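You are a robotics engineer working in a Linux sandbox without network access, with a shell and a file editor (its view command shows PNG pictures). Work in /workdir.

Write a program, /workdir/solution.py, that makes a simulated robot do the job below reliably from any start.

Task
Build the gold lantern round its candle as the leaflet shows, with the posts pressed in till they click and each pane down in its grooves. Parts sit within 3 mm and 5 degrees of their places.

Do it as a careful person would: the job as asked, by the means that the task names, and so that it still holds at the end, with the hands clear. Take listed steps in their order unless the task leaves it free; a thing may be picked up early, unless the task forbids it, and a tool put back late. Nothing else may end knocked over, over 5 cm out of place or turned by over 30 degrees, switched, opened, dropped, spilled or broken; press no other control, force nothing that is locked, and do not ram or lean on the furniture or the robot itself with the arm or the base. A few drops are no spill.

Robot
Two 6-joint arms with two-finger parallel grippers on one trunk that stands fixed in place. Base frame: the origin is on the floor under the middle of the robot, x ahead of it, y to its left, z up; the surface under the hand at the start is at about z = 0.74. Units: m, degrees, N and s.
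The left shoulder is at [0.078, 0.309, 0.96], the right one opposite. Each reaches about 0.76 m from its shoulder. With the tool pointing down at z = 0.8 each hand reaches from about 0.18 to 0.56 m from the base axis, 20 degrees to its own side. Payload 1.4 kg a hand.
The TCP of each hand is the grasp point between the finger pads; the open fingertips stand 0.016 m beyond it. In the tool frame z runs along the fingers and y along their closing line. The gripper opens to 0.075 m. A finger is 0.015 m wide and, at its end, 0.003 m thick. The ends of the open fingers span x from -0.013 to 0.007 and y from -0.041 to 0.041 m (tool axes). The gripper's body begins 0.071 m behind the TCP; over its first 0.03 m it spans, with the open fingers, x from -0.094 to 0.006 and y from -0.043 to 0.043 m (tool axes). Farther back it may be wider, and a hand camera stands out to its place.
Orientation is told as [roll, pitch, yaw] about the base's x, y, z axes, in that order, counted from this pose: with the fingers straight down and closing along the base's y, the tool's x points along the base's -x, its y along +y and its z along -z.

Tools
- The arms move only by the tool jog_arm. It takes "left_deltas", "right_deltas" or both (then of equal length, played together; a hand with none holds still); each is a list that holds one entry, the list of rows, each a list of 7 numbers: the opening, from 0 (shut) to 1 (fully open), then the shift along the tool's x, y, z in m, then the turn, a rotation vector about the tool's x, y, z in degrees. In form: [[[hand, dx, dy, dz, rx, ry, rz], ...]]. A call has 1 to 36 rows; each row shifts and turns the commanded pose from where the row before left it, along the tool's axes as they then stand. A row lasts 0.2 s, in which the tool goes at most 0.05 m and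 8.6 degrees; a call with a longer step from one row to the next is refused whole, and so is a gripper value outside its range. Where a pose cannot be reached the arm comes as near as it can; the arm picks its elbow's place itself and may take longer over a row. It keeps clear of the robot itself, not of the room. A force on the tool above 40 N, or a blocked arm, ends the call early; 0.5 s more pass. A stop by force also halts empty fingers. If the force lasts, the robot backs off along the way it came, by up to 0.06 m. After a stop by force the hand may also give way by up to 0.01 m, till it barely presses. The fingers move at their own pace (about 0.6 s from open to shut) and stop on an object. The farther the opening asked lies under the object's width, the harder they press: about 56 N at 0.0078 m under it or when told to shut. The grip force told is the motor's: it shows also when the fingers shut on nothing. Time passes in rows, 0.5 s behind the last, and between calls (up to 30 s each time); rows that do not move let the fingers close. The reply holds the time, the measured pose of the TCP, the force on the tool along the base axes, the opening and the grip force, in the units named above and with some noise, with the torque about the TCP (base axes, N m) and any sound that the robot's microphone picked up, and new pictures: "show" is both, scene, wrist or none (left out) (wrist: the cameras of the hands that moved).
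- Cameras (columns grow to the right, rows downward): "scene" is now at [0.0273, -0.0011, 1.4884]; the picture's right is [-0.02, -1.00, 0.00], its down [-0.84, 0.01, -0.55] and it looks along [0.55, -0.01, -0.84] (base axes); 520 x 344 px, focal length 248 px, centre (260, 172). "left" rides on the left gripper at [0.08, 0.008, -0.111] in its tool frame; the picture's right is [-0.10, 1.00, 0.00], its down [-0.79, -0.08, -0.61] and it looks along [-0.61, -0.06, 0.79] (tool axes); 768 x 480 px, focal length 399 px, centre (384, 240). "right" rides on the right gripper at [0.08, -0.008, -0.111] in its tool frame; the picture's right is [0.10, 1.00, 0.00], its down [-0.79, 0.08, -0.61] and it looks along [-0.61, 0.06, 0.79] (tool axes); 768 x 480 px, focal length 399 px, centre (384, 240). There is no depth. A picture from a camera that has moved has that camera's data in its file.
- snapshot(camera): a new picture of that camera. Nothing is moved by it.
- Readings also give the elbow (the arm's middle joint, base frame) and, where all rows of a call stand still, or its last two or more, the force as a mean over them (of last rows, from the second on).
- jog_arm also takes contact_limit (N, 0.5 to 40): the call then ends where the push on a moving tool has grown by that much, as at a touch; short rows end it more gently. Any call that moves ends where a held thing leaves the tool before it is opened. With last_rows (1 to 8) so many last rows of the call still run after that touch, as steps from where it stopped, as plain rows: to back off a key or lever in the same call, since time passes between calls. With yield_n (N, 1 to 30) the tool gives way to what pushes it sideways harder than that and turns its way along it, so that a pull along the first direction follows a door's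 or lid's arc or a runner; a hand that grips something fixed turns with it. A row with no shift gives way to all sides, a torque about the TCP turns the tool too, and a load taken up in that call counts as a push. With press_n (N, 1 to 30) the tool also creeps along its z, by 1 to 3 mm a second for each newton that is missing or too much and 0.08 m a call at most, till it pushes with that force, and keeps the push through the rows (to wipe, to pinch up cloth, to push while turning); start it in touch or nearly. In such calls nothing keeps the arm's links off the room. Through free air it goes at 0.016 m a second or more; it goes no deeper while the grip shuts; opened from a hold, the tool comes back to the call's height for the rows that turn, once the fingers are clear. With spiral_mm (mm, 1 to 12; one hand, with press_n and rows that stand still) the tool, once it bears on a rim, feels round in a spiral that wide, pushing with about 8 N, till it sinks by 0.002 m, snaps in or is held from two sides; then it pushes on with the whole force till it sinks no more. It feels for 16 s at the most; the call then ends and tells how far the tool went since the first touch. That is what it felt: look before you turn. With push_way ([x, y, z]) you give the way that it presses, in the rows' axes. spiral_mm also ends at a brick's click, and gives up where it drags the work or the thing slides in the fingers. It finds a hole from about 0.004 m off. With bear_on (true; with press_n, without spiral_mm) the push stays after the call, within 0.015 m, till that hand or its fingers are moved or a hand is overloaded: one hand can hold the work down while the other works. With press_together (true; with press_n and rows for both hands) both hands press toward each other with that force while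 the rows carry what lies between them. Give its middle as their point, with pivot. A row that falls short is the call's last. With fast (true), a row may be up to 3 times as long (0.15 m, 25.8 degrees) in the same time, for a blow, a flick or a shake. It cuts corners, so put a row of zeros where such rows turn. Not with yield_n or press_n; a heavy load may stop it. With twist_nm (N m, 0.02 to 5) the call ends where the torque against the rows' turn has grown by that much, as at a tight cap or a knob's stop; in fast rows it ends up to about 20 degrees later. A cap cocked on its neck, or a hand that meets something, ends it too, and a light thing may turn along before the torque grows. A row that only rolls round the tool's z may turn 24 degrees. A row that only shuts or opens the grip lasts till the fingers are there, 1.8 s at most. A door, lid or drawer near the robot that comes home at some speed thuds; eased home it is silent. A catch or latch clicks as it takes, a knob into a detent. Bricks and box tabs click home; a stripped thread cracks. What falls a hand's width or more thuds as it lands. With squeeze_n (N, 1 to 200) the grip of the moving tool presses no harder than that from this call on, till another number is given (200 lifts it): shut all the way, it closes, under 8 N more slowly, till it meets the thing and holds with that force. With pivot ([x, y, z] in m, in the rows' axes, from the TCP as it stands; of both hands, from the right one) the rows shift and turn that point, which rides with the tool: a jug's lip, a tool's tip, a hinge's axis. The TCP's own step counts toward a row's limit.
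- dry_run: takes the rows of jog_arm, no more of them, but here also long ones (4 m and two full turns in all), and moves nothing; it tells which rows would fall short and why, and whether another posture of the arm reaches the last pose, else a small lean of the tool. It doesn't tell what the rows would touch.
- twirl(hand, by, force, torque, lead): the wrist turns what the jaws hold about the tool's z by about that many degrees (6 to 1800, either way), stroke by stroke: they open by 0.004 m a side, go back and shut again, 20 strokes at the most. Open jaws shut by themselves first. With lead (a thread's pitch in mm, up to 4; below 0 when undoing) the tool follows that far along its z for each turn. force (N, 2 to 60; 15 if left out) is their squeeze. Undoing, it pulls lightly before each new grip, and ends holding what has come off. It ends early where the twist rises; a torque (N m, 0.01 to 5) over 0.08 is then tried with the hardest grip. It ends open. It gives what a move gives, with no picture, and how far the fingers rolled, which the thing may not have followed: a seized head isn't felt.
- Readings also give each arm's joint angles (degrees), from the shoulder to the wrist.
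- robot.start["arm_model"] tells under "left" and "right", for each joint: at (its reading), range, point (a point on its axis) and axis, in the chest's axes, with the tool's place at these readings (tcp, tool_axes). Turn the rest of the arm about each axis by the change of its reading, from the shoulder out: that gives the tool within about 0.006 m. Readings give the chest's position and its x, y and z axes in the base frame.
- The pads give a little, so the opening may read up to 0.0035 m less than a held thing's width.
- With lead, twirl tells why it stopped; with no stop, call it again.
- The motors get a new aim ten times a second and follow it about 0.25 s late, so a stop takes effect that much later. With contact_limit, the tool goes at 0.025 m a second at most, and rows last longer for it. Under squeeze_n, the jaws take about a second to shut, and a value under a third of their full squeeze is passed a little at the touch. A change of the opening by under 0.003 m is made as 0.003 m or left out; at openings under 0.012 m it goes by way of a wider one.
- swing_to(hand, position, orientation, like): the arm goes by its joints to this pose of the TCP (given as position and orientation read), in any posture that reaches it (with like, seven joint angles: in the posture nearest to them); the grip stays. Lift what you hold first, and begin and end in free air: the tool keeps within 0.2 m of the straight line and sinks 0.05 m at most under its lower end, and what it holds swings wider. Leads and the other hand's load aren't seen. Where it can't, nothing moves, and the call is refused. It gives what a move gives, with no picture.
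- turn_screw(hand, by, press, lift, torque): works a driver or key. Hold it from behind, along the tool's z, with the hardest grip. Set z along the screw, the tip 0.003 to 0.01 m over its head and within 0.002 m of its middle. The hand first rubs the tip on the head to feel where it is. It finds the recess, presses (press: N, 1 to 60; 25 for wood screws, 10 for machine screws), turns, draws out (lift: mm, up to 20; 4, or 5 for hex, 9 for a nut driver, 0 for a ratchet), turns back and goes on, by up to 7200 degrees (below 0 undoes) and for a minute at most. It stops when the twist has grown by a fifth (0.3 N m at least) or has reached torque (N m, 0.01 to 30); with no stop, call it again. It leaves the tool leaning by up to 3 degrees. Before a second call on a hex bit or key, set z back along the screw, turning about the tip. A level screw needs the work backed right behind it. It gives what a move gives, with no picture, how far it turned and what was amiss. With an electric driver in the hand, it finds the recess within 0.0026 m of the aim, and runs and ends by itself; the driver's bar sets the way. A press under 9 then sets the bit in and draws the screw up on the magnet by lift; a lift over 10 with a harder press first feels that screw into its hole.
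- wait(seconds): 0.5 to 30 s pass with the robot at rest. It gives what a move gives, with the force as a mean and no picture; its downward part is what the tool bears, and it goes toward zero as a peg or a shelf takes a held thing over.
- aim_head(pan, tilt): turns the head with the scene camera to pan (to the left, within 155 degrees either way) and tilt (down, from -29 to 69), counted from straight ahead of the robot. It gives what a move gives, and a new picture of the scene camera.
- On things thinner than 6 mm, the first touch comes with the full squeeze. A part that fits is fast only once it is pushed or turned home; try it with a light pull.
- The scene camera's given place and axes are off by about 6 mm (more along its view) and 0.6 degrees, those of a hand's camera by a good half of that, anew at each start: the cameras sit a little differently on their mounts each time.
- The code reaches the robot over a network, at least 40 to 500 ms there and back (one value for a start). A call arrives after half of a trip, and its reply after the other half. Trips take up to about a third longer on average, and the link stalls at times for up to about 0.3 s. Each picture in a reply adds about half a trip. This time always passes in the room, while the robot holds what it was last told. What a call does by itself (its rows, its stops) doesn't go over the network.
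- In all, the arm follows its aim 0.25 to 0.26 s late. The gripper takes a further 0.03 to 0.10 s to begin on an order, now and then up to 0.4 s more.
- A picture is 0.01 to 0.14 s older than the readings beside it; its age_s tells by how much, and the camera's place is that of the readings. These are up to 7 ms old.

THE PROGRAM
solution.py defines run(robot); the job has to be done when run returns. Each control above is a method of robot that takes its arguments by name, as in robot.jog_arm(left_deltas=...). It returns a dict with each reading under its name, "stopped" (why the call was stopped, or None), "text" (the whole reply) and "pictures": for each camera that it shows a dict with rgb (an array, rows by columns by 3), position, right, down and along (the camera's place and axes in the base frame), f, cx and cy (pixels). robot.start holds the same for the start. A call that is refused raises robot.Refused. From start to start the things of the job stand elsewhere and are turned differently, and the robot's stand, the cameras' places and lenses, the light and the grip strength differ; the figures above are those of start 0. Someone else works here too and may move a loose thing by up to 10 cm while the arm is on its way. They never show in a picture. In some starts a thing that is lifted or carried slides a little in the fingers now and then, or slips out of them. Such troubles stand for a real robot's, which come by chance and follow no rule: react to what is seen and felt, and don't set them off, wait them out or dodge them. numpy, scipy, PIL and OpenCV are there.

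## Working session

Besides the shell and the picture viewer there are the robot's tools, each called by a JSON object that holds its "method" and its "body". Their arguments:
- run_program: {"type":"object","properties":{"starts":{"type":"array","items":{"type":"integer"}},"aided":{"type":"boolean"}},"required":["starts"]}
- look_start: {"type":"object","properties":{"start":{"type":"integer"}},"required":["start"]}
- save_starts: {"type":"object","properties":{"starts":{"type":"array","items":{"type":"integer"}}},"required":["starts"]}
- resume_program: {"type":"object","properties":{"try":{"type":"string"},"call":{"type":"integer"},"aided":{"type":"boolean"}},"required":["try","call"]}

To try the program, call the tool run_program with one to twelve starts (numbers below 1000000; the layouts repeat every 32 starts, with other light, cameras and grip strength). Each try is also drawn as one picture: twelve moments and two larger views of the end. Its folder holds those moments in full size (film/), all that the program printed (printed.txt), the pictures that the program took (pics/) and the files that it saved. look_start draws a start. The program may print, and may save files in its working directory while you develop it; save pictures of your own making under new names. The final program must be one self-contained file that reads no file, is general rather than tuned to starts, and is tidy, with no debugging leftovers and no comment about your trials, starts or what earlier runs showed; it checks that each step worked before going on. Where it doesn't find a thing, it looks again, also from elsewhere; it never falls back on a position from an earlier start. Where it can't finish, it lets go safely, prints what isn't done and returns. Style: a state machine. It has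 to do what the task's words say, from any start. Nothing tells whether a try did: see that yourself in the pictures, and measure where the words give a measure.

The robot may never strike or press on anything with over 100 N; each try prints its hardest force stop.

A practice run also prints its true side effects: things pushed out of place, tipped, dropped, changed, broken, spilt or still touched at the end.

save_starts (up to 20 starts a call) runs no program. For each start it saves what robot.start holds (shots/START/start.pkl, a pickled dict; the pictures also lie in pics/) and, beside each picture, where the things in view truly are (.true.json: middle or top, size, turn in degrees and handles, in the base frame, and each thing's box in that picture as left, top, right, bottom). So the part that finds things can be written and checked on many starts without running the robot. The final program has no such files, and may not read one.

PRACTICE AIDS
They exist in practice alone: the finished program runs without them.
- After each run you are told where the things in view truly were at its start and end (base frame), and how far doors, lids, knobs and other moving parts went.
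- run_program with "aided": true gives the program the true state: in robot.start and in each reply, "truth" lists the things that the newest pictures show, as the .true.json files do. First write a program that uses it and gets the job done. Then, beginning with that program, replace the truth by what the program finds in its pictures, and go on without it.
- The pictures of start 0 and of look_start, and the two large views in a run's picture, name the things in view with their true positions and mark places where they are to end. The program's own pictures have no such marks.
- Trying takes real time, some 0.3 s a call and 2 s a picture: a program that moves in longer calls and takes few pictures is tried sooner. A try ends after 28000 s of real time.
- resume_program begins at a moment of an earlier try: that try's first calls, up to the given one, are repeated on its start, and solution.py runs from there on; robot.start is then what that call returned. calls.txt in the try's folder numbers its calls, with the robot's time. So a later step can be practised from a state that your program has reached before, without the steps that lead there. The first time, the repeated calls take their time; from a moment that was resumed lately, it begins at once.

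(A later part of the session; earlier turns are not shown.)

```bash
cd /workdir; cat src/40* src/44* src/48*
```

```text
# --------------------------------------------------------------------------
# An arm: where it truly is, and how to move it
# --------------------------------------------------------------------------
FULL_OPENING = 0.075
SAG = np.array([0, 0.07, 0.03, 0.6, 0.6, 0])
STIFFNESS = np.radians([80, 80, 80, 10, 10, 10])
PLAY = doubt(0.9, 0.9, 0.3, 0.3)


class Trouble(Exception):
    """A step did not work out."""


def distance(A, B):
    """How far apart poses are, a turn counting as it would at 0.2 m."""
    cosine = ((A[..., :3, :3] * B[..., :3, :3]).sum((-1, -2)) - 1) / 2
    return np.linalg.norm(A[..., :3, 3] - B[..., :3, 3], axis=-1) + 0.2 * np.arccos(np.clip(cosine, -1, 1))


def miss(A, B):
    """How far a part is from a pose. Sideways counts most."""
    x, y, z, *turn = offset(inv(B) @ A)
    return norm([x, y, z / 2, *np.multiply(turn, 0.6)]) / 1000


class Arm(Node):
    """The estimated values are the joints' offsets and sag, the shift and lean
    of the arm's foot, and some play at the tool that changes as the arm moves."""

    def __init__(self, robot, belief, side):
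        super().__init__(belief, np.r_[1.2, 1.2, 1.2, 2.5, 2.5, 2.5, 0, 0.07, 0.1, 0.4, 0.6, 0, 8, 8, 8, 1, 1, 0, PLAY])
        self.robot, self.side = robot, side
        self.halted, self.clicks, self.weight = None, 0, 0.0
        self.handling, self.source, self.lifted = None, None, None
        self.play = slice(self.slots.stop - 6, self.slots.stop)
        self.hear(robot.start)
        self.aim, self.lead, self.asked_opening = self.read, np.eye(4), min(self.opening, FULL_OPENING)
        twist = self.slope()
        belief.expect_small((twist[:3] + np.cross(twist[3:].T, self.point()).T) * 1000, 6.0)
        picture = robot.start["pictures"][side]
        self.told_mount = inv(self.read) @ camera_pose(picture)
        self.camera = Node(belief, np.zeros(6), self.true_mount(picture))
        self.camera.parent = self

    def true_mount(self, picture):
        """The camera's place on the hand, from where it sees the fingers."""
        belief = Belief()
        nominal = pose(self.told_mount[:3, :3], (0.0805, 0.008 * SIDES[self.side], -0.1105))
        camera = Node(belief, doubt(4, 4, 0.3, 0.3), nominal)
        fingers = Thing(belief, "fingers", gripper_shape(self.side, self.opening)[1])
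        fit = fit_edges(belief, [View(picture, camera)], [fingers], list)
        return camera.pose() if fit.share() > 0.6 else nominal

    def hear(self, reply):
        R = Rotation.from_euler("xyz", reply[self.side + "_orientation"], degrees=True).as_matrix()
        self.read = pose(R, reply[self.side + "_position"]) @ DOWN
        self.opening = reply[self.side + "_opening"]

    def view(self):
        picture = self.robot.snapshot(camera=self.side)["pictures"][self.side]
        self.read = camera_pose(picture) @ inv(self.told_mount)
        self.belief.loosen(self.play, PLAY * 0.2)
        return View(picture, self.camera)

    def joints(self):
        return joint_angles(self.side, self.read)[0]

    def frames(self, q, x=None):
        """The true frames for joint readings."""
        x = self.belief.x[self.slots] if x is None else x
        bent = q + x[:6] + (SAG + x[6:12]) * weight_torques(self.side, q)
        frames = about(arm_foot(self.side), nudge(x[12:18])) @ arm_frames(self.side, bent)
        frames[:, 6] = frames[:, 6] @ nudge(x[18:])
        return frames

    def balls(self):
        return shunned(arm_balls(self.frames(self.joints()), self.opening))

    def relative(self, x):
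        key = self.read.tobytes() + x.tobytes()
        if getattr(self, "key", None) != key:
            self.key, self.tool = key, self.frames(self.joints(), x)[0, 6]
        return self.tool

    def joints_for(self, goals):
        """The joint readings at which the tool is truly at these poses."""
        q = joint_angles(self.side, goals)
        for _ in range(3):
            q = joint_angles(self.side, arm_frames(self.side, q)[:, 6] @ np.linalg.inv(self.frames(q)[:, 6]) @ goals)
        return q

    def rows(self, chain):
        return [[self.asked_opening / FULL_OPENING] + (offset(inv(a) @ b) / np.repeat([1000, 1], 3)).tolist()
                for a, b in zip(chain, chain[1:])]

    def allowed(self, aims):
        """Whether the robot would follow these commands."""
        rows = self.rows([self.aim] + list(aims)[::-(len(aims) // 36 + 1)][::-1])
        return "fall short" not in self.robot.dry_run(**{self.side + "_deltas": [rows]})["text"]

    def send(self, aims, step=0.045):
        """Command these poses in turn, in rows no longer than step."""
        before, chain = self.joints(), [self.aim]
        for aim in aims:
            start = chain[-1]
            count = int(max(distance(start, aim) / step, norm(offset(inv(start) @ aim)[3:]) / 8.3)) + 1
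            chain += [blend(start, aim, (k + 1) / count) for k in range(count)]
        rows = self.rows(chain)
        for first in range(0, len(rows), 36):
            reply = self.robot.jog_arm(**{self.side + "_deltas": [rows[first:first + 36]]})
            self.hear(reply)
            self.clicks += "snap" in reply["text"]
            self.aim = chain[min(first + 36, len(rows))]
            self.halted = reply["stopped"] or ("out of reach" if "out of reach" in reply["text"] else None)
            if self.halted:
                self.aim, self.lead = self.read, np.eye(4)
                break
        keep = 0.95 * np.exp(-norm(self.joints() - before) / 40)
        self.belief.loosen(self.play, PLAY * np.sqrt(1 - keep ** 2), keep)

    def bent(self, q, push):
        """The posture to command so that the soft joints, at the readings q, bear the load and push down."""
        frames = arm_frames(self.side, q)
        return q + joint_torques(self.side, frames, frames[:, 6, :3, 3], Z * (self.weight - push)) / STIFFNESS

    def aims_for(self, q, push=0.0):
        return arm_frames(self.side, self.bent(q, push))[:, 6]

    def move(self, goal, step=0.012):
        """Go straight to a true pose, or through several. The command leads it by what friction has asked for lately."""
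        q = self.joints_for(goal)
        if joint_room(q).min() < -5:
            raise Trouble(f"the {self.side} arm cannot reach there")
        self.send(self.lead @ self.aims_for(q), step)
        if self.halted:
            raise Trouble(f"the {self.side} arm was halted: {self.halted}")

    def steer(self, goal, step=0.008):
        """Move, and learn from the miss for the next move."""
        self.move(goal, step)
        self.lead = blend(np.eye(4), goal @ inv(self.pose()), 0.5) @ self.lead

    def settle(self, goal, tolerance, part=np.eye(4)):
        """Steer till a part, given in the tool's frame, is close enough to where it should be."""
        for _ in range(8):
            if miss(self.pose() @ part, goal @ part) < tolerance:
                break
            self.steer(goal)

    def relax(self):
        """Stop pushing."""
        self.lead, aims = np.eye(4), self.aims_for(self.joints())
        if distance(self.aim, aims[0]) > 0.003:
            self.send(aims, 0.02)

    def holds(self, width):
        return max(0.0015, width - 0.004) < self.opening < width + 0.002

    def grip(self, opening):
        self.asked_opening = min(opening, FULL_OPENING)
        self.send([self.aim] * 2)


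# --------------------------------------------------------------------------
# Routes through free air
# --------------------------------------------------------------------------
def way_points(side, ends, random):
    """Ever more postures to go by: none, those over and behind both ends, then random ones round the way."""
    yield ends[:0]
    lengths = np.arange(0.03, 0.17, 0.03) + random.uniform(-0.01, 0.01)
    yield joint_angles(side, [tool for T in arm_frames(side, ends)[:, 6] for k in lengths
                              for tool in (shift(z=k) @ T, T @ shift(z=-k / 2))])
    for count in (25, 60, 120):
        q = ends[0] + (ends[1] - ends[0]) * random.choice([0, 0.1, 0.3, 0.5, 0.7, 0.9, 1], (count, 1))
        scatter = random.normal(size=(count, 6)) * random.uniform(0.2, 1.2, (count, 1))
        tools = arm_frames(side, q)[:, 6]
        tools[:, :3, 3] += np.c_[scatter[:, :2], np.abs(scatter[:, 2])] * 0.07
        yield np.vstack([q + scatter * [10, 22, 22, 25, 12, 12], joint_angles(side, tools)])


def find_route(arm, goal, obstacles, opening, load, margin, random):
    """Legs that lead from the arm's posture to the goal with a margin to everything, or None.
    A leg is closely spaced joint readings and the gap at each. A load is kept low, over the table."""
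    ends = np.array([arm.joints(), goal])
    frames = arm.frames(ends)
    end_balls, end_tools = arm_balls(frames, opening, load), frames[:, 6]
    end_gaps = obstacles.gaps(end_balls) - 0.001
    extent = (np.abs(end_balls[..., :2]) + end_balls[..., 3:]).max((0, 1))
    bounds = np.maximum(extent + 0.015, (0.53, 0.56))
    nearest = min(end_tools[:, 0, 3].min() - 0.015, 0.34) if load else 0.0
    innermost, highest = min(outreach(frames).min() - 0.005, 0.1), max(end_tools[:, 2, 3].max() + 0.05, 1.15)

    def check(q):
        frames = arm.frames(q)
        rows = arm_balls(frames, opening, load)
        gaps = obstacles.gaps(rows)
        needed = np.minimum(margin, (end_gaps + 0.2 * distance(frames[:, 6, None], end_tools)).min(1))
        within = (np.abs(rows[..., :2]) + rows[..., 3:] < bounds).all((1, 2)) & (frames[:, 6, 0, 3] > nearest)
        within &= (outreach(frames) > innermost) & (frames[:, 6, 2, 3] < highest)
        return gaps, (gaps >= needed) & within

    def leg(a, b):
        q = np.linspace(a, b, int(np.abs(b - a) @ [0.6, 0.6, 0.5, 0.4, 0.4, 0.2] / 0.45) + 2)[1:]
        if check(q[::len(q) // 8 + 1])[1].all():
            gaps, free = check(q)
            return (q, gaps) if free.all() else None

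    nodes, tried = ends, {}
    for extra in way_points(arm.side, ends, random):
        extra = np.vstack([ends, extra[joint_room(extra) > 1]])
        nodes = np.vstack([nodes, extra[2:][check(extra)[1][2:]]])
        tools = arm.frames(nodes)[:, 6]
        heights = np.maximum(tools[:, 2, 3] - end_tools[:, 2, 3].min(), 0) * bool(load)
        costs = distance(tools[:, None], tools) * (1 + 4 * (heights[:, None] + heights)) + 0.03
        for (a, b), found in tried.items():
            costs[a, b] = costs[a, b] if found else 99
        for _ in range(200):
            lengths, before = dijkstra(costs, indices=0, return_predecessors=True)
            if lengths[1] > 50:
                break
            order = [1]
            while order[0]:
                order.insert(0, before[order[0]])
            for a, b in zip(order, order[1:]):
                if (a, b) not in tried:
                    tried[a, b] = leg(nodes[a], nodes[b])
                if not tried[a, b]:
                    costs[a, b] = 99
                    break
            else:
                return [tried[pair] for pair in zip(order, order[1:])]
    return None


def paced(arm, legs):
    """Poses to command, one a row: slower at corners and where the gap is small."""
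    aims = [arm.aim]
    for q, gaps in legs:
        tools = arm.aims_for(q)
        left = np.minimum(distance(tools, aims[-1]), distance(tools, tools[-1]))
        steps = np.clip(np.minimum(gaps, 0.012 + 0.7 * left), 0.008, 0.04)
        for k, T in enumerate(tools):
            ahead = tools[min(k + 1, len(tools) - 1)]
            turn = norm(rotvec(aims[-1][:3, :3].T @ ahead[:3, :3]))
            if k == len(tools) - 1 or distance(aims[-1], ahead) > steps[k] or turn > 8:
                aims.append(T)
    return aims[1:]


# --------------------------------------------------------------------------
# The bench: all things, and keeping track of them
# --------------------------------------------------------------------------
POST_HOLES = [shift(x, 0, 0.02) for x in (-0.09, -0.03, 0.03, 0.09)]
PANE_SLOTS = [shift(0, y, 0.006) for y in (-0.075, -0.025, 0.025, 0.075)]
SLIDING, SWIVELLING = np.array([1, 0, 1, 0, 0.6, 0]), np.array([0.5, 0, 0.5, 0.6, 0.6, 0.6])
SLACK = {"post": SLIDING, "pane": SLIDING, "candle": SLIDING, "roof": SWIVELLING, "base": SWIVELLING}
ALONG_SLOT = np.eye(6)[0]
PERIODS = {"base": 90, "roof": 90, "candle": 1, "post block": 180, "pane block": 180}


class Bench:
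    def __init__(self, robot):
        self.robot, self.belief = robot, Belief()
        self.random, self.troubles = np.random.default_rng(1), 0
        self.left, self.right = self.arms = [Arm(robot, self.belief, side) for side in SIDES]
        self.head, self.edge, self.first_clue = Node(self.belief, [3.5, 3.5, 7, 0.5, 0.5, 0.5]), None, None
        kinds = ["base", "roof", "post block", "pane block", "candle"] + ["post"] * 4 + ["pane"] * 4
        self.things = [Thing(self.belief, kind) for kind in kinds]
        self.base, self.roof, self.post_block, self.pane_block, self.candle = self.things[:5]
        self.posts, self.panes = self.things[5:9], self.things[9:]
        for post, hole in zip(self.posts, POST_HOLES):
            post.put(self.post_block, hole, doubt(0.3, 0.2, 0.4, 0.8))
        for pane, slot in zip(self.panes, PANE_SLOTS):
            pane.put(self.pane_block, slot, [0.7, 0.4, 0.2, 0.6, 0.2, 0.4])

    def other(self, arm):
        return self.right if arm is self.left else self.left

    def whim(self, shape=None):
        """Random extra costs, so that what has led to trouble is not simply done again."""
        return self.random.uniform(0, 0.2 * min(self.troubles, 4), shape)

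    def placed(self):
        return [thing for thing in self.things if thing.placed()]

    def family(self, head):
        """A thing or an arm's load, with all that rides on it."""
        members = [head] if isinstance(head, Thing) else []
        for thing in self.things:
            if thing.parent is head and thing.known:
                members += self.family(thing)
        return members

    def support(self, head, seen, missing):
        """How many more of a family showed than failed to."""
        return sum((thing in seen) - (thing in missing) for thing in self.family(head))

    def load(self, arm):
        return [moved_balls(inv(arm.pose()) @ thing.pose(), BALLS[thing.kind]) for thing in self.family(arm)]

    def obstacles(self, arm, without=(), other_arm=True):
        """What an arm has to keep clear of. While a thing is lost, an empty hand stays well over the table."""
        things = [(thing.kind, thing.pose()) for thing in self.placed()
                  if thing not in without and thing not in self.family(arm)]
        obstacles = Obstacles(things, self.other(arm).balls() if other_arm else (), side=arm.side)
        obstacles.floor += 0.115 * (len(self.placed()) < len(self.things) and not self.family(arm))
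        return obstacles

    def clutter(self, without):
        """All but some things, as obstacles to what stands on the table."""
        return Obstacles([(thing.kind, thing.pose()) for thing in self.placed() if thing not in without], table=False)

    def on_table(self, rows):
        """Whether sets of balls lie wholly behind the table's near edge."""
        return (rows[..., 0] - rows[..., 3]).min(-1) > self.edge + 0.005

    def screens(self):
        screens = [(PLATFORM_SHAPE, PLATFORM, 0.005)]
        for arm in self.arms:
            frames = arm.frames(arm.joints())[0]
            screens.append((gripper_shape(arm.side, arm.opening)[0], frames[6], 0.001))
            screens += [(shape, frames[link], 0.0) for link, shape in LIMB_SHAPES.items()]
        return screens

    def scene_view(self, pan=0):
        self.robot.aim_head(pan=pan, tilt=52)
        picture = self.robot.snapshot(camera="scene")["pictures"]["scene"]
        self.head.local = camera_pose(picture)
        return View(picture, self.head, noise=2.0)

    def fit(self, views, things=None):
        return fit_edges(self.belief, views, self.placed() if things is None else things, self.screens)

    def judge(self, views):
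        """Fit the belief to views. Gives the things that are seen where they are
        believed to be, and those that should show but do not."""
        def least(thing):
            return 0.42 if thing.parent in self.arms else 0.55

        def poor(fit, share=least):
            return [thing for thing in fit.met if fit.count(thing) >= 25 and fit.share(thing) < share(thing)]

        saved, things = self.belief.save(), self.placed()
        fit = self.fit(views)
        suspects, missing, astray = poor(fit, lambda thing: 0.55), [], fit.share() < 0.55
        for _ in range(2 if suspects else 0):
            self.belief.restore(saved)
            for thing in suspects:
                thing.loosen(self.stray(thing) * (thing not in missing))
            for arm in self.arms:
                looking = any(view.camera is arm.camera for view in views)
                self.belief.loosen(arm.play, PLAY * 4 * (astray and looking or any(t.parent is arm for t in suspects)))
            fit = self.fit(views, [thing for thing in things if thing not in missing])
            missing += poor(fit)
            if not poor(fit):
                break
        if fit.share() < 0.5:
            self.belief.restore(saved)
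            return [], missing
        return [thing for thing in fit.met if fit.count(thing) >= 20 and fit.share(thing) >= least(thing)], missing

    @staticmethod
    def stray(thing):
        """How far a thing may have got from its place and still be fitted."""
        if thing.parent is ROOM:
            return np.maximum(thing.sigma, doubt(7, 0, 0, 5))
        return SLACK[thing.kind] * 7 if isinstance(thing.parent, Arm) else Bench.stray_in(thing.parent)

    @staticmethod
    def stray_in(holder):
        return ALONG_SLOT * 8 + 0.7 if holder.kind == "pane block" else doubt(1, 3, 1.5, 1.5)

    def look(self, *arms):
        return self.judge([arm.view() for arm in arms])

    def route(self, arm, goal):
        """Commands that take the tool to a true pose, clear of everything; None if there are none."""
        q, obstacles = arm.joints_for(goal), self.obstacles(arm)
        opening = arm.opening if self.family(arm) else max(arm.opening, arm.asked_opening)
        for margin, wary in ((0.025, 0.0), (0.014, 0.0), (0.014, 0.02), (0.007, 0.0), (0.007, 0.01)):
            obstacles.balls = self.other(arm).balls() + [0, 0, 0, wary]
            legs = find_route(arm, q[0], obstacles, opening, self.load(arm), margin, self.random)
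            if legs and arm.allowed(paced(arm, legs)):
                return paced(arm, legs)
        return None

    def travel(self, arm, *goals):
        """Go to the first of these poses that there is a way to, and tell which."""
        for number, goal in enumerate(goals):
            aims = joint_room(arm.joints_for(goal)[0]) > (-5 if goal is goals[-1] else 3) and self.route(arm, goal)
            if aims:
                arm.lead = np.eye(4)
                arm.send(aims)
                if arm.halted or distance(arm.pose(), goal) > 0.03:
                    raise Trouble(f"the {arm.side} arm did not get there: {arm.halted}")
                return number
        raise Trouble(f"the {arm.side} arm has no free way")

    def park(self, arm):
        """Take a hand aside; with a load, back to where it lifted that."""
        s = SIDES[arm.side]
        goal = arm.lifted if self.family(arm) else tool_pose((0.27, 0.40 * s, 1.03), 15 * s, 20)
        if distance(arm.pose(), goal) > 0.03:
            self.travel(arm, goal)

    def pattern(self, thing):
        riders = [rider for rider in self.family(thing)[1:] if rider.kind in ("post", "pane")]
        own = 0.5 if riders else 1.0
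        groups = [(colour, weight * own, points) for colour, weight, points in colour_pattern(thing.kind)]
        for rider in riders:
            colour, weight, points = colour_pattern(rider.kind)[0]
            groups.append((colour, weight * 0.5 / len(riders), carry(rider.local, points / 1000) * 1000))
        return groups

    def try_poses(self, thing, views, guesses, needed):
        """Fit a thing to views from each guess (score, parent, pose, doubt, pivot). Keeps the
        best if its score and the share of its edges that show add up to what is needed."""
        before, trials = (dict(vars(thing)), self.belief.save()), []
        for score, *guess in guesses:
            thing.put(*guess)
            fit = self.fit(views)
            trials.append((score + fit.share(*self.family(thing)), (dict(vars(thing)), self.belief.save())))
            self.belief.restore(before[1])
        merit, (attributes, state) = max([(needed, before)] + trials, key=lambda trial: trial[0])
        vars(thing).update(attributes)
        self.belief.restore(state)
        return merit > needed

    def search(self, thing, view):
        """Look all over the table for a thing that stands upright. Tells whether it was found."""
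        family, guesses, period = self.family(thing), [], PERIODS[thing.kind]
        yaws = yaw_of(thing.pose()) + np.arange(-period / 2, period / 2, 6)
        for score, x, y, yaw in colour_search(view, self.pattern(thing), yaws, 6):
            T = standing(x, y, yaw, TABLE)
            if score > 0.45 and self.clutter(family).gaps(moved_balls(T, BALLS[thing.kind])) > -0.012:
                guesses.append((score, ROOM, T, doubt(6, 0.1, 0.05, 4)))
        return self.try_poses(thing, [view], guesses, 1.45)
```

```bash
cd /workdir; cat src/52*
```

```text
# --------------------------------------------------------------------------
# Choosing grips, a place to watch from, and a site for the base
# --------------------------------------------------------------------------
PAD = shift(-0.002, 0, 0.007)
SOCKETS = [spin(90 * k) @ shift(0.048, 0.048, 0.02) for k in range(4)]
GROOVES = [spin(90 * k) @ shift(0, 0.048, 0.02) for k in range(4)]
CANDLE_PLACE, ROOF_PLACE = shift(z=0.02), shift(z=0.132)
POST_HEIGHT = 0.12
LEEWAY = 0.03
JOSTLED = doubt(0.5, 0, 0, 0.5)
WEIGHTS = {"base": 7.0, "roof": 2.3, "candle": 0.7, "post": 0.5, "pane": 0.6}


class Handling:
    """How a kind of thing is held. holds are (cost, tool pose in the thing's frame);
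    the thing looks the same after a turn by period. Lengths are in m."""

    def __init__(self, holds, period, width, opening, back, lift, rise, push=0.0):
        self.costs, self.holds = (np.array(column) for column in zip(*holds))
        self.turns = turns(2, np.arange(0, 360, period))
        self.width, self.opening, self.back, self.lift, self.rise = width, opening, back, lift, rise
        self.push = push

    def tools(self, T):
        """Tool poses for each hold and each turn, with the thing at T."""
        return T @ self.turns @ self.holds[:, None]


def holds(point, yaws, tilts, best_tilt, at=PAD):
    return [(abs(tilt - best_tilt) / 60, tool_pose(point, yaw, tilt) @ inv(at)) for yaw in yaws for tilt in tilts]


HANDLING = {
    "candle": Handling(holds((0, 0, 0.045), [0], range(0, 66, 8), 16), 15, 0.04, 0.075, 0.055, 0.02, 0.025),
    "post": Handling(holds((0, 0, 0.087), [0], range(8, 56, 6), 22), 90, 0.018, 0.042, 0.055, 0.026, 0.026, 36),
    "pane": Handling(holds((0, 0, 0.096), [0], range(-30, 46, 5), 20), 180, 0.004, 0.026, 0.047, 0.028, 0.132),
    "roof": Handling(holds((0, 0, 0.058), range(0, 90, 15), range(0, 46, 9), 18), 90, 0.028, 0.06, 0.045, 0.02, 0.026),
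    "base": Handling(holds((0, 0, 0.0225), range(0, 90, 15), range(0, 41, 8), 8, shift(0.004, 0, 0.016)), 90,
                     0.05, 0.075, 0.04, 0.008, 0.008),
}

FALLEN = {
    "candle": Handling(holds((0, 0, 0.04), [0], range(-176, 180, 8), 16), 15, 0.04, 0.075, 0.045, 0.02, 0.025),
    "post": Handling(holds((0, 0, 0.085), [0], range(-176, 180, 8), 22, shift(-0.002, 0, 0.012)),
                     90, 0.018, 0.05, 0.04, 0.026, 0.026),
    "pane": Handling(holds((0, 0, 0.098), [0], range(-60, 61, 10), 10), 180, 0.004, 0.04, 0.04, 0.028, 0.132),
}
LYING = {"candle": pose(rot(Y * 90), (-0.03, 0, 0.02)), "post": pose(rot(Y * 90), (-0.055, 0, 0.009)),
         "pane": pose(rot(X * 90), (0, 0.058, 0.002))}


def handling_of(thing):
    if isinstance(thing.parent, Arm):
        return thing.parent.handling
    return FALLEN.get(thing.kind, HANDLING[thing.kind]) if lean_of(thing.pose()) > 15 else HANDLING[thing.kind]


def lift_of(thing):
    """How far a thing has to be lifted to come free."""
    handling = handling_of(thing)
    return handling.rise if getattr(thing.parent, "kind", None) == "base" else handling.lift


def ease(arm, handling, T, obstacles, lift, push=0.0):
    """For each hold and turn, from 1 down to 0 or less: how well the arm reaches a thing
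    at T, pushes it down, lifts it and backs off from it, clear of the obstacles."""
    tools = handling.tools(T)
    flat = tools.reshape(-1, 4, 4)
    phases = np.stack([flat, flat @ shift(z=-handling.back), shift(z=lift) @ flat], 1)
    quality = np.full(len(flat), -1.0)
    near = joint_room(joint_angles(arm.side, flat)) > -7
    if near.any():
        q = arm.joints_for(phases[near].reshape(-1, 4, 4))
        gaps = obstacles.gaps(arm_balls(arm.frames(q), handling.opening))
        quality[near] = np.minimum((joint_room(q) - 1) / 20, (gaps - 0.002) / 0.012).reshape(-1, 3).min(1)
        if push:
            q = arm.bent(q[::3], push)
            gaps = Obstacles([], table=False, side=arm.side).gaps(arm_balls(arm_frames(arm.side, q), handling.width))
            quality[near] = np.minimum(quality[near], np.minimum(joint_room(q) / 8, gaps / 0.015))
    return np.minimum(quality, 1).reshape(tools.shape[:2])


def strain(quality):
    return np.where(quality > 0, (1 - quality) ** 2 * 2, np.inf)


def best_grip(bench, thing, goal, arms):
    """The cheapest way to take a thing to a goal: (cost, arm, tool pose in the thing's frame)."""
    handling, options = handling_of(thing), []
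    for arm in arms:
        here, there = (bench.obstacles(arm, without, other_arm=False) for without in ([thing], bench.family(thing)))
        take = strain(ease(arm, handling, thing.pose(), here, lift_of(thing)))
        leave = strain(ease(arm, handling, goal, there, handling.rise, handling.push)).min(1)
        costs = take + (leave + handling.costs)[:, None] + bench.whim(take.shape)
        hold, turn = np.unravel_index(costs.argmin(), costs.shape)
        options.append((costs[hold, turn], arm, handling.turns[turn] @ handling.holds[hold]))
    return min(options, key=lambda option: option[0])


def best_turn(bench, arm, thing, goal, handling):
    """Of the poses at the goal that look alike, the easiest for a held thing, and its cost."""
    held = Handling([(0, inv(thing.pose()) @ arm.pose())], 360 / len(handling.turns), handling.width,
                    handling.opening, handling.back, handling.lift, handling.rise, handling.push)
    costs = strain(ease(arm, held, goal, bench.obstacles(arm, other_arm=False), held.rise, held.push) * 0.9 + 0.1)[0]
    costs = costs + 0.1 * distance(held.tools(goal)[0], arm.pose())
    return held.turns[costs.argmin()], costs.min()


def best_views(bench, arm, target, points, across=None, busy=None):
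    """A few tool poses from which the arm's camera sees points round a target well, if
    possible at right angles to a direction. busy gives tool poses and the load of
    the other arm, the first of them as it will stand for the picture."""
    obstacles, other = bench.obstacles(arm, other_arm=busy is None), bench.other(arm)
    screens = [(thing.shape, thing.pose(), -0.001) for thing in bench.placed() if thing.parent is not other]
    screens.append((PLATFORM_SHAPE, PLATFORM, 0.0))
    frames = other.frames(other.joints() if busy is None else other.joints_for(busy[0]))
    if busy is not None:
        obstacles.balls = shunned(arm_balls(frames, 0.045, busy[1]))
    screens += [(shape, frames[0, link], 0.0) for link, shape in LIMB_SHAPES.items()]
    screens.append((gripper_shape(other.side, other.opening)[0], frames[0, 6], 0.0))
    tools, merits = [], []
    for yaw, slope, span in itertools.product(range(-180, 180, 15), (16, 26, 37, 49, 62), (0.23, 0.28, 0.34, 0.42)):
        way = -tool_pose((0, 0, 0), yaw, 90 - slope)[:3, 2]
        T = tool_pose((0, 0, 0), yaw, 62 - slope)
        T[:3, 3] = target + way * span - T[:3, :3] @ arm.camera.local[:3, 3]
        tools.append(T)
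        merits.append((1.15 - (0 if across is None else (way @ across) ** 2)) * np.cos(np.radians(slope - 20)) / span)
    tools, merits = np.array(tools), np.array(merits) / (1 + bench.whim(len(merits)))
    near = joint_room(joint_angles(arm.side, tools)) > 8
    tools, merits = tools[near], merits[near]
    q = arm.joints_for(tools)
    rows = arm_balls(arm.frames(q), FULL_OPENING)
    inside = (np.abs(rows[..., :2]) + rows[..., 3:] < np.maximum((0.55, 0.56), np.abs(target[:2]))).all((1, 2))
    free = inside & (joint_room(q) > 4) & (outreach(arm.frames(q)) > 0.1) & (obstacles.gaps(rows) > 0.018)
    own, best = gripper_shape(arm.side, FULL_OPENING)[0], [(0.0, None)] * 4
    for merit, T in sorted(zip(merits[free], tools[free]), key=lambda pair: -pair[0]):
        if merit <= best[-1][0]:
            break
        camera = T @ arm.camera.local
        seen = carry(inv(camera), points)
        shown = (np.abs(seen[:, :2]) < seen[:, 2:] * (0.9, 0.57)).all(1)
        shown &= ~hidden_by(screens + [(own, T, 0.003)], camera[:3, 3], points)
        merit *= shown.mean() ** 2 * (1 - 0.3 * min(1, float(distance(T, arm.pose())) / 0.3))
        best = sorted(best + [(merit, T)], key=lambda pair: -pair[0])[:4]
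    return [T for merit, T in best if merit > 0]


def site_cost(bench, site, movable):
    """How hard it would be to build on a base at this site; infinite if it cannot be done."""
    lantern = [("post", site @ socket) for socket in SOCKETS]
    cost = 0.0
    for arm, parts, places in ((bench.left, bench.posts, SOCKETS), (bench.right, bench.panes, GROOVES),
                               (bench.left, [bench.roof], [ROOF_PLACE])):
        handling, worst = HANDLING[parts[0].kind], 0.0
        obstacles = bench.obstacles(arm, movable + parts[:1] * (len(parts) == 1), other_arm=False)
        leave = [strain(ease(arm, handling, site @ place, obstacles, handling.rise, handling.push)).min(1)
                 for place in places]
        for part in (part for part in parts if part.placed() and part.parent is not bench.base):
            around = bench.obstacles(arm, movable + parts, other_arm=False)
            take = strain(ease(arm, handling, part.pose(), around, handling.lift)).min(1)
            if take.min() == np.inf:
                take = handling.costs
            else:
                around.things += lantern
                take = strain(ease(arm, handling, part.pose(), around, handling.lift)).min(1)
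            worst = max(worst, *[(take + place + handling.costs).min() for place in leave])
        cost += worst
    return cost


def best_site(bench, movable):
    """Where the base should stand, and the cost. Things in movable are not in the way."""
    here = standing(*bench.base.point()[:2], yaw_of(bench.base.pose()), TABLE)
    sites = np.array([standing(x, y, yaw, TABLE) for x, y, yaw in
                      lattice(np.arange(0.28, 0.45, 0.02), np.arange(-0.21, 0.1, 0.02), (-12, 3, 18))])
    sites = sites[bench.on_table(moved_balls(sites, BALLS["base"]))]
    gaps = bench.clutter(movable).gaps(moved_balls(sites, BALLS["base"]))
    guesses = np.linalg.norm(sites[:, :2, 3] - (0.33, -0.06), axis=1) * 4 + np.abs(sites[:, 1, 0] - 0.05) * 0.5
    guesses += np.where(gaps > 0.015, ramp(gaps, 0.05, 0.015) * 0.5, np.inf)
    best = (site_cost(bench, here, movable) - 0.2 + norm(here[:2, 3] - (0.33, -0.06)) * 4, here)
    for _ in range(12):
        k = guesses.argmin()
        if guesses[k] < best[0]:
            best = min(best, (guesses[k] + site_cost(bench, sites[k], movable), sites[k]), key=lambda pair: pair[0])
        guesses[distance(sites, sites[k]) < 0.03] = np.inf
    return best


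def best_drag(bench, arm, handle, way):
    """The cost and the grip for sliding a block this way by a part that stands in it."""
    block, handling = handle.parent, HANDLING[handle.kind]
    costs = handling.costs[:, None]
    for block.local in (pose(t=way) @ block.local, block.local):
        costs = costs + strain(ease(arm, handling, handle.pose(), bench.obstacles(arm, [handle], other_arm=False), 0))
    hold, turn = np.unravel_index(costs.argmin(), costs.shape)
    return costs.min(), handling.turns[turn] @ handling.holds[hold]


def best_draw(bench, arm, parts, goal):
    """How to draw a block nearer so that all its parts come in reach: the cost, the part
    to hold it by, and the shift. The block has to go most of the way back."""
    handle = min(parts, key=lambda part: norm(part.point()[:2] - arm_foot(arm.side)[:2]))
    block, options = handle.parent, [(np.inf, None, None)]
    home, start, others = block.local, block.pose(), bench.clutter(bench.family(block))
    inward = bearing(arm_foot(arm.side) - block.point())
    for turn, length in itertools.product(range(-45, 46, 15), np.arange(LEEWAY, 0.2, 0.025)):
        way = heading(inward + turn) * length
        swept = moved_balls(np.array([pose(t=way * part) @ start for part in np.linspace(0, 1, 8)]), BALLS[block.kind])
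        gaps, slip = others.gaps(swept), abs(way @ start[:3, 0]) * (handle.kind == "pane")
        if gaps.min() > min(0.012, gaps[0] - 0.001) and bench.on_table(swept[-1]) and slip < 0.04:
            cost = best_drag(bench, arm, handle, way)[0] / 2 + 3 * length + 25 * slip + abs(turn) / 200
            block.local = pose(t=way) @ home
            cost += max(best_grip(bench, part, goal, [arm])[0] for part in parts if part is not handle)
            block.local = pose(t=unit(way) * LEEWAY) @ home
            options.append((cost + min(best_grip(bench, handle, goal, [arm])[0], 4) / 4, handle, way))
            block.local = home
    return min(options, key=lambda option: option[0])


def best_rest(bench, thing, goals, arms):
    """A way to lay a fallen thing down so that it can then be taken to one of the goals:
    (cost, arm, tool pose in the thing's frame, the thing's new pose)."""
    others, now, options = bench.clutter([thing]), thing.local, [(np.inf, None, None, None)]
    for _ in range(400):
        rest = standing(*bench.random.uniform((0.28, -0.25, 0), (0.5, 0.25, 360)), TABLE) @ LYING[thing.kind]
        rows = moved_balls(rest, BALLS[thing.kind])
        if others.gaps(rows) > 0.025 and bench.on_table(rows - [0.03, 0, 0, 0]) and len(options) < 12:
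            cost, arm, hold = best_grip(bench, thing, rest, arms)
            if cost < np.inf:
                thing.local = rest @ inv(thing.pose()) @ now
                cost += min(best_grip(bench, thing, goal, arms)[0] for goal in goals) * 2
                thing.local = now
                options += [(cost, arm, hold, rest)] * bool(cost < np.inf)
    return min(options, key=lambda option: option[0])
```

```bash
cd /workdir; cat src/56*
```

```text
# --------------------------------------------------------------------------
# Taking things and setting them in
# --------------------------------------------------------------------------
def see(bench, wanted, *arms):
    """Look with these hands, and insist that each wanted thing, or what rides on it, shows where it should."""
    for _ in range(2):
        seen, missing = bench.look(*arms)
        lost = [thing for thing in wanted if bench.support(thing, seen, missing) < 1]
        if not lost:
            break
    for thing in {*wanted, *seen, *missing}:
        thing.misses = thing.misses + 1 if thing in lost + missing and thing not in seen else 0
    if lost:
        raise Trouble(f"the {lost[0].kind} is not seen where it should be")


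def approach(bench, arm, thing, hold, handling):
    """Bring the tool to a little behind hold, which is given in the thing's frame, and look."""
    arm.asked_opening = handling.opening
    bench.park(bench.other(arm))
    for _ in range(3):
        bench.travel(arm, thing.pose() @ hold @ shift(z=-handling.back))
        see(bench, [thing], arm)
        if distance(arm.pose(), thing.pose() @ hold @ shift(z=-handling.back)) < 0.015:
            return


def close_on(arm, thing):
    arm.grip(0.0)
    if not arm.holds(arm.handling.width):
        raise Trouble(f"the fingers missed the {thing.kind}")


def grip(bench, arm, thing, hold):
    def short_of(length):
        return thing.pose() @ hold @ shift(z=-length)

    arm.handling = handling_of(thing)
    approach(bench, arm, thing, hold, arm.handling)
    arm.settle(short_of(arm.handling.back - 0.015), 0.003)
    arm.steer(short_of(0.006))
    see(bench, [thing], arm)
    arm.settle(short_of(0), 0.0014)
    close_on(arm, thing)


def take(bench, arm, thing, hold):
    grip(bench, arm, thing, hold)
    lift(bench, arm, thing, hold)


def lift(bench, arm, thing, hold):
    """Lift a thing that is gripped. The fingers have centred it and turned it square to them."""
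    hold = hold @ nudge(offset(inv(thing.pose() @ hold) @ arm.pose()) * [1, 0, 1, 0, 1, 0])
    arm.source = thing.parent, inv(thing.parent.pose()) @ thing.pose()
    arm.lifted = shift(z=lift_of(thing)) @ arm.pose()
    thing.parent.loosen(JOSTLED)
    thing.put(arm, inv(hold), SLACK[thing.kind] * 2 + [0, 0.2, 0, 0.3, 0, 0.5], hold @ PAD)
    arm.weight, arm.lead = sum(WEIGHTS[part.kind] for part in bench.family(arm)), np.eye(4)
    while arm.lifted[2, 3] - arm.point()[2] > 0.035:
        arm.steer(blend(arm.pose(), arm.lifted, 0.025 / (arm.lifted[2, 3] - arm.point()[2])))
    arm.settle(arm.lifted, 0.0025)
    see(bench, [thing], arm)


def drag_block(bench, arm, handle, way):
    """Slide a block over the table by one of the parts that stand in it. A pane may slip along its slot."""
    block = handle.parent
    grip(bench, arm, handle, best_drag(bench, arm, handle, way)[1])
    start, first = arm.pose(), block.local
    try:
        for part in np.linspace(0, 1, int(norm(way) / 0.015) + 2)[1:]:
            arm.steer(pose(t=way * part) @ start)
        arm.settle(pose(t=way) @ start, 0.003)
    finally:
        block.local = shift(*(arm.point() - start[:3, 3])[:2]) @ first
        slip = ALONG_SLOT * abs(way @ first[:3, 0]) * 300 * (handle.kind == "pane")
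        block.loosen(doubt(3, 0, 0, 3) + slip)
        handle.loosen(slip)
    arm.relax()
    arm.grip(arm.handling.opening)
    arm.steer(arm.pose() @ shift(z=-arm.handling.back), 0.012)
    see(bench, [block], arm)


def back_off(bench, arm):
    """Get a hand out of a tight place: upward with a load, else backward."""
    load = bench.load(arm)
    lengths = np.arange(0, 0.16 if load else 0.07, 0.01)
    tools = np.array([shift(z=k) @ arm.pose() if load else arm.pose() @ shift(z=-k) for k in lengths])
    q = arm.joints_for(tools)
    gaps = bench.obstacles(arm, other_arm=False).gaps(arm_balls(arm.frames(q), arm.opening, load))
    best = np.where(np.minimum.accumulate(joint_room(q)) > -2, np.minimum(gaps, 0.02), -1).argmax()
    for tool in tools[1:best + 1][::-2][::-1]:
        arm.steer(tool)


class Carry:
    """A thing in a hand, bound for a pose on another thing or in the room.
    place is an upright frame there, and rest is how the thing is to sit in it."""

    def __init__(self, bench, thing, onto, goal):
        self.bench, self.thing, self.onto = bench, thing, onto
        self.arm, self.eyes, self.handling = thing.parent, [thing.parent], thing.parent.handling
        turn, self.cost = best_turn(bench, self.arm, thing, onto.pose() @ goal, self.handling)
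        self.place = standing(*goal[:2, 3], yaw_of(goal), goal[2, 3])
        self.rest, self.landmarks = inv(self.place) @ goal @ turn, []

    def tool(self, away):
        """The tool's pose when the thing is this far away from its place."""
        return self.onto.pose() @ self.place @ away @ self.rest @ inv(self.thing.pose()) @ self.arm.pose()

    def away(self):
        return inv(self.onto.pose() @ self.place) @ self.thing.pose() @ inv(self.rest)

    def height(self):
        return self.away()[2, 3]

    def look(self, slid=0.0):
        """Look, allowing for a slide in the fingers by some mm."""
        self.thing.loosen(SLACK[self.thing.kind] * slid)
        see(self.bench, [self.thing] + self.landmarks, *self.eyes)

    def arrive(self):
        self.bench.park(self.bench.other(self.arm))
        for _ in range(3):
            self.bench.travel(self.arm, *[self.tool(shift(z=self.handling.rise + extra)) for extra in (0.014, 0)])
            self.look(5)
            if norm(self.away()[:2, 3]) < 0.015:
                return
        raise Trouble(f"the {self.thing.kind} does not get over its place")

    def watch(self, points, across):
        """Bring the other hand to where it sees some points at the place, across a direction."""
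        other, points = self.bench.other(self.arm), carry(self.onto.pose() @ self.place, points)
        tools = np.array([self.tool(shift(z=self.height() * part)) for part in (0.8, 1, 0.4, 0)])
        swaying = [shift(*way) @ tool for tool in tools for way in lattice((-0.008, 0.008), (-0.008, 0.008), [-0.003])]
        goals = best_views(self.bench, other, points.mean(0), points, across, (tools, self.bench.load(self.arm)))
        other.asked_opening = FULL_OPENING
        while goals:
            goals = goals[self.bench.travel(other, *goals) + 1:]
            if self.arm.allowed(self.arm.aims_for(self.arm.joints_for(np.array(swaying)))):
                self.eyes, self.landmarks = [self.arm, other], [self.onto]
                return self.look(5)
        self.bench.park(other)

    def tries(self, failure):
        """Count off tries. After each that failed, stop pushing and trust less what was seen."""
        for count in range(4):
            yield shift(*self.bench.random.normal(size=2) * 0.0003 * count)
            self.arm.relax()
            self.thing.loosen(SLACK[self.thing.kind] * 4 + 0.15)
            self.onto.loosen(JOSTLED * 2)
            for arm in self.eyes:
                self.bench.belief.loosen(arm.play, PLAY * 2)
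        raise Trouble(failure)

    def steer(self, *aways):
        for away in aways:
            self.arm.steer(self.tool(away))

    def settle(self, away, tolerance):
        self.arm.settle(self.tool(away), tolerance, inv(self.arm.pose()) @ self.thing.pose())

    def touched(self):
        """Look again after a touch, which may have moved things a little."""
        self.onto.loosen(JOSTLED)
        self.bench.belief.loosen(self.arm.play, PLAY * 0.7)
        self.look(0.8)

    def let_go(self):
        away = self.away()
        if self.onto is ROOM:
            level = standing(*away[:2, 3], yaw_of(away), 0)
            self.thing.put(ROOM, self.place @ level @ self.rest, doubt(2.5, 0.1, 0.05, 1.5), inv(self.rest))
        else:
            self.thing.put(self.onto, self.place @ self.rest, doubt(0.7, 2, 0.7, 0.7))
        self.onto.loosen(JOSTLED)
        self.arm.weight = 0.0
        self.arm.relax()
        self.arm.grip(self.handling.opening)
        self.arm.steer(self.arm.pose() @ shift(z=-self.handling.back), 0.012)
        self.look()

    def seated(self):
        x, y, z, *turn = offset(self.away())
        return norm([x, y, z]) < 2.6 and norm(turn[:2]) < 3


def lower_base(job):
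    bench, arm, over = job.bench, job.arm, shift(z=job.handling.rise)
    path = np.array([blend(arm.pose(), job.tool(over), part) for part in np.linspace(0, 1, 25)])
    q, obstacles = arm.joints_for(path), bench.obstacles(arm)
    obstacles.floor = 0.0
    gaps = obstacles.gaps(arm_balls(arm.frames(q), arm.opening, bench.load(arm)))
    if joint_room(q).min() > 0 and gaps.min() > min(0.008, gaps[0] - 0.001):
        for tool in path[6::6]:
            arm.steer(tool, 0.012)
    else:
        job.arrive()
    job.look(3)
    job.steer(shift(z=0.004), np.eye(4), shift(z=-0.003))


def lower(job, depth):
    """Set a thing down into a recess of this depth."""
    job.landmarks = [job.onto] * (job.onto is not ROOM)
    job.arrive()
    for aside in job.tries(f"the {job.thing.kind} does not go down into its place"):
        job.steer(shift(z=depth + 0.007))
        job.look()
        job.settle(aside @ shift(z=depth + 0.003), 0.0012)
        job.steer(*[aside @ shift(z=z) for z in np.linspace(depth - 0.003, -0.001, int(depth / 0.004) + 1)])
        job.touched()
        if job.height() < 0.003:
            return


def insert_post(job):
    """Tells whether it clicked. Held from the side, it is only stood in its socket."""
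    arm, clicks = job.arm, job.arm.clicks
    job.arrive()
    job.watch(lattice((-0.011, 0.011), (-0.011, 0.011), (0.002, 0.015, 0.04)),
              heading(bearing(job.thing.point() - arm.camera.point())))
    for aside in job.tries("the post does not find its socket"):
        job.steer(shift(z=0.021))
        job.look()
        job.steer(shift(z=0.018), aside @ shift(z=0.016))
        job.settle(aside @ shift(z=0.0145), 0.0009)
        job.steer(*[aside @ shift(z=z) for z in (0.0125, 0.01, 0.007, 0.003)])
        if job.height() < 0.009 or arm.clicks > clicks:
            break
    job.steer(shift(z=0.001))
    if not job.handling.push:
        return arm.clicks > clicks
    q = arm.joints()
    for force in range(8, 50, 4):
        if arm.clicks > clicks or arm.halted:
            break
        if len(job.eyes) > 1 and not arm.allowed(arm.aims_for(q, force)):
            job.bench.park(job.eyes.pop())
        arm.send(arm.aims_for(q, force), 0.01)
    arm.send(arm.aims_for(q), 0.015)
    if arm.clicks == clicks:
        raise Trouble("the post did not click")
    return True


def slide_pane(job):
    """One corner goes into its groove first, and its post guides the other corner in."""
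    def cocked(x, z, tilt=3.6):
        return pose(rot(Y * tilt), (x / 1000, 0, POST_HEIGHT + z / 1000))

    job.arrive()
    job.watch(lattice((-0.043, -0.035, 0.035, 0.043), [0], (0.11, 0.123, 0.135)),
              (job.onto.pose() @ job.place)[:3, 0])
    for aside in job.tries("the pane does not find its grooves"):
        job.steer(cocked(-1, 11))
        job.look()
        job.steer(cocked(-1, 7))
        job.settle(aside @ cocked(-1.2, 4.5), 0.0009)
        job.steer(*[aside @ cocked(*way) for way in ((-1.2, 2), (-1, -0.5), (1.4, -1), (1.8, -1.3), (1.4, -3.5),
                                                     (1.2, -6.5, 3), (1.2, -9, 2))])
        job.touched()
        if job.height() < POST_HEIGHT - 0.005:
            break
    job.steer(*[shift(z=z) for z in (0.105, 0.09, 0.07, 0.05, 0.03, 0.012, 0.003, -0.002)])
    job.touched()


def lower_roof(job):
    job.arrive()
    job.watch(lattice((-0.06, 0.06), (-0.06, 0.06), (-0.1, -0.05, -0.01, 0.02)),
              heading(bearing(job.thing.point() - job.arm.camera.point())))
    for aside in job.tries("the roof does not go down over the posts"):
        job.steer(shift(z=0.018))
        job.look()
        job.steer(shift(z=0.014))
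        job.settle(aside @ shift(z=0.0105), 0.0009)
        job.steer(*[aside @ shift(z=z) for z in (0.007, 0.003, -0.001)])
        job.touched()
        if job.height() < 0.0028:
            return
```

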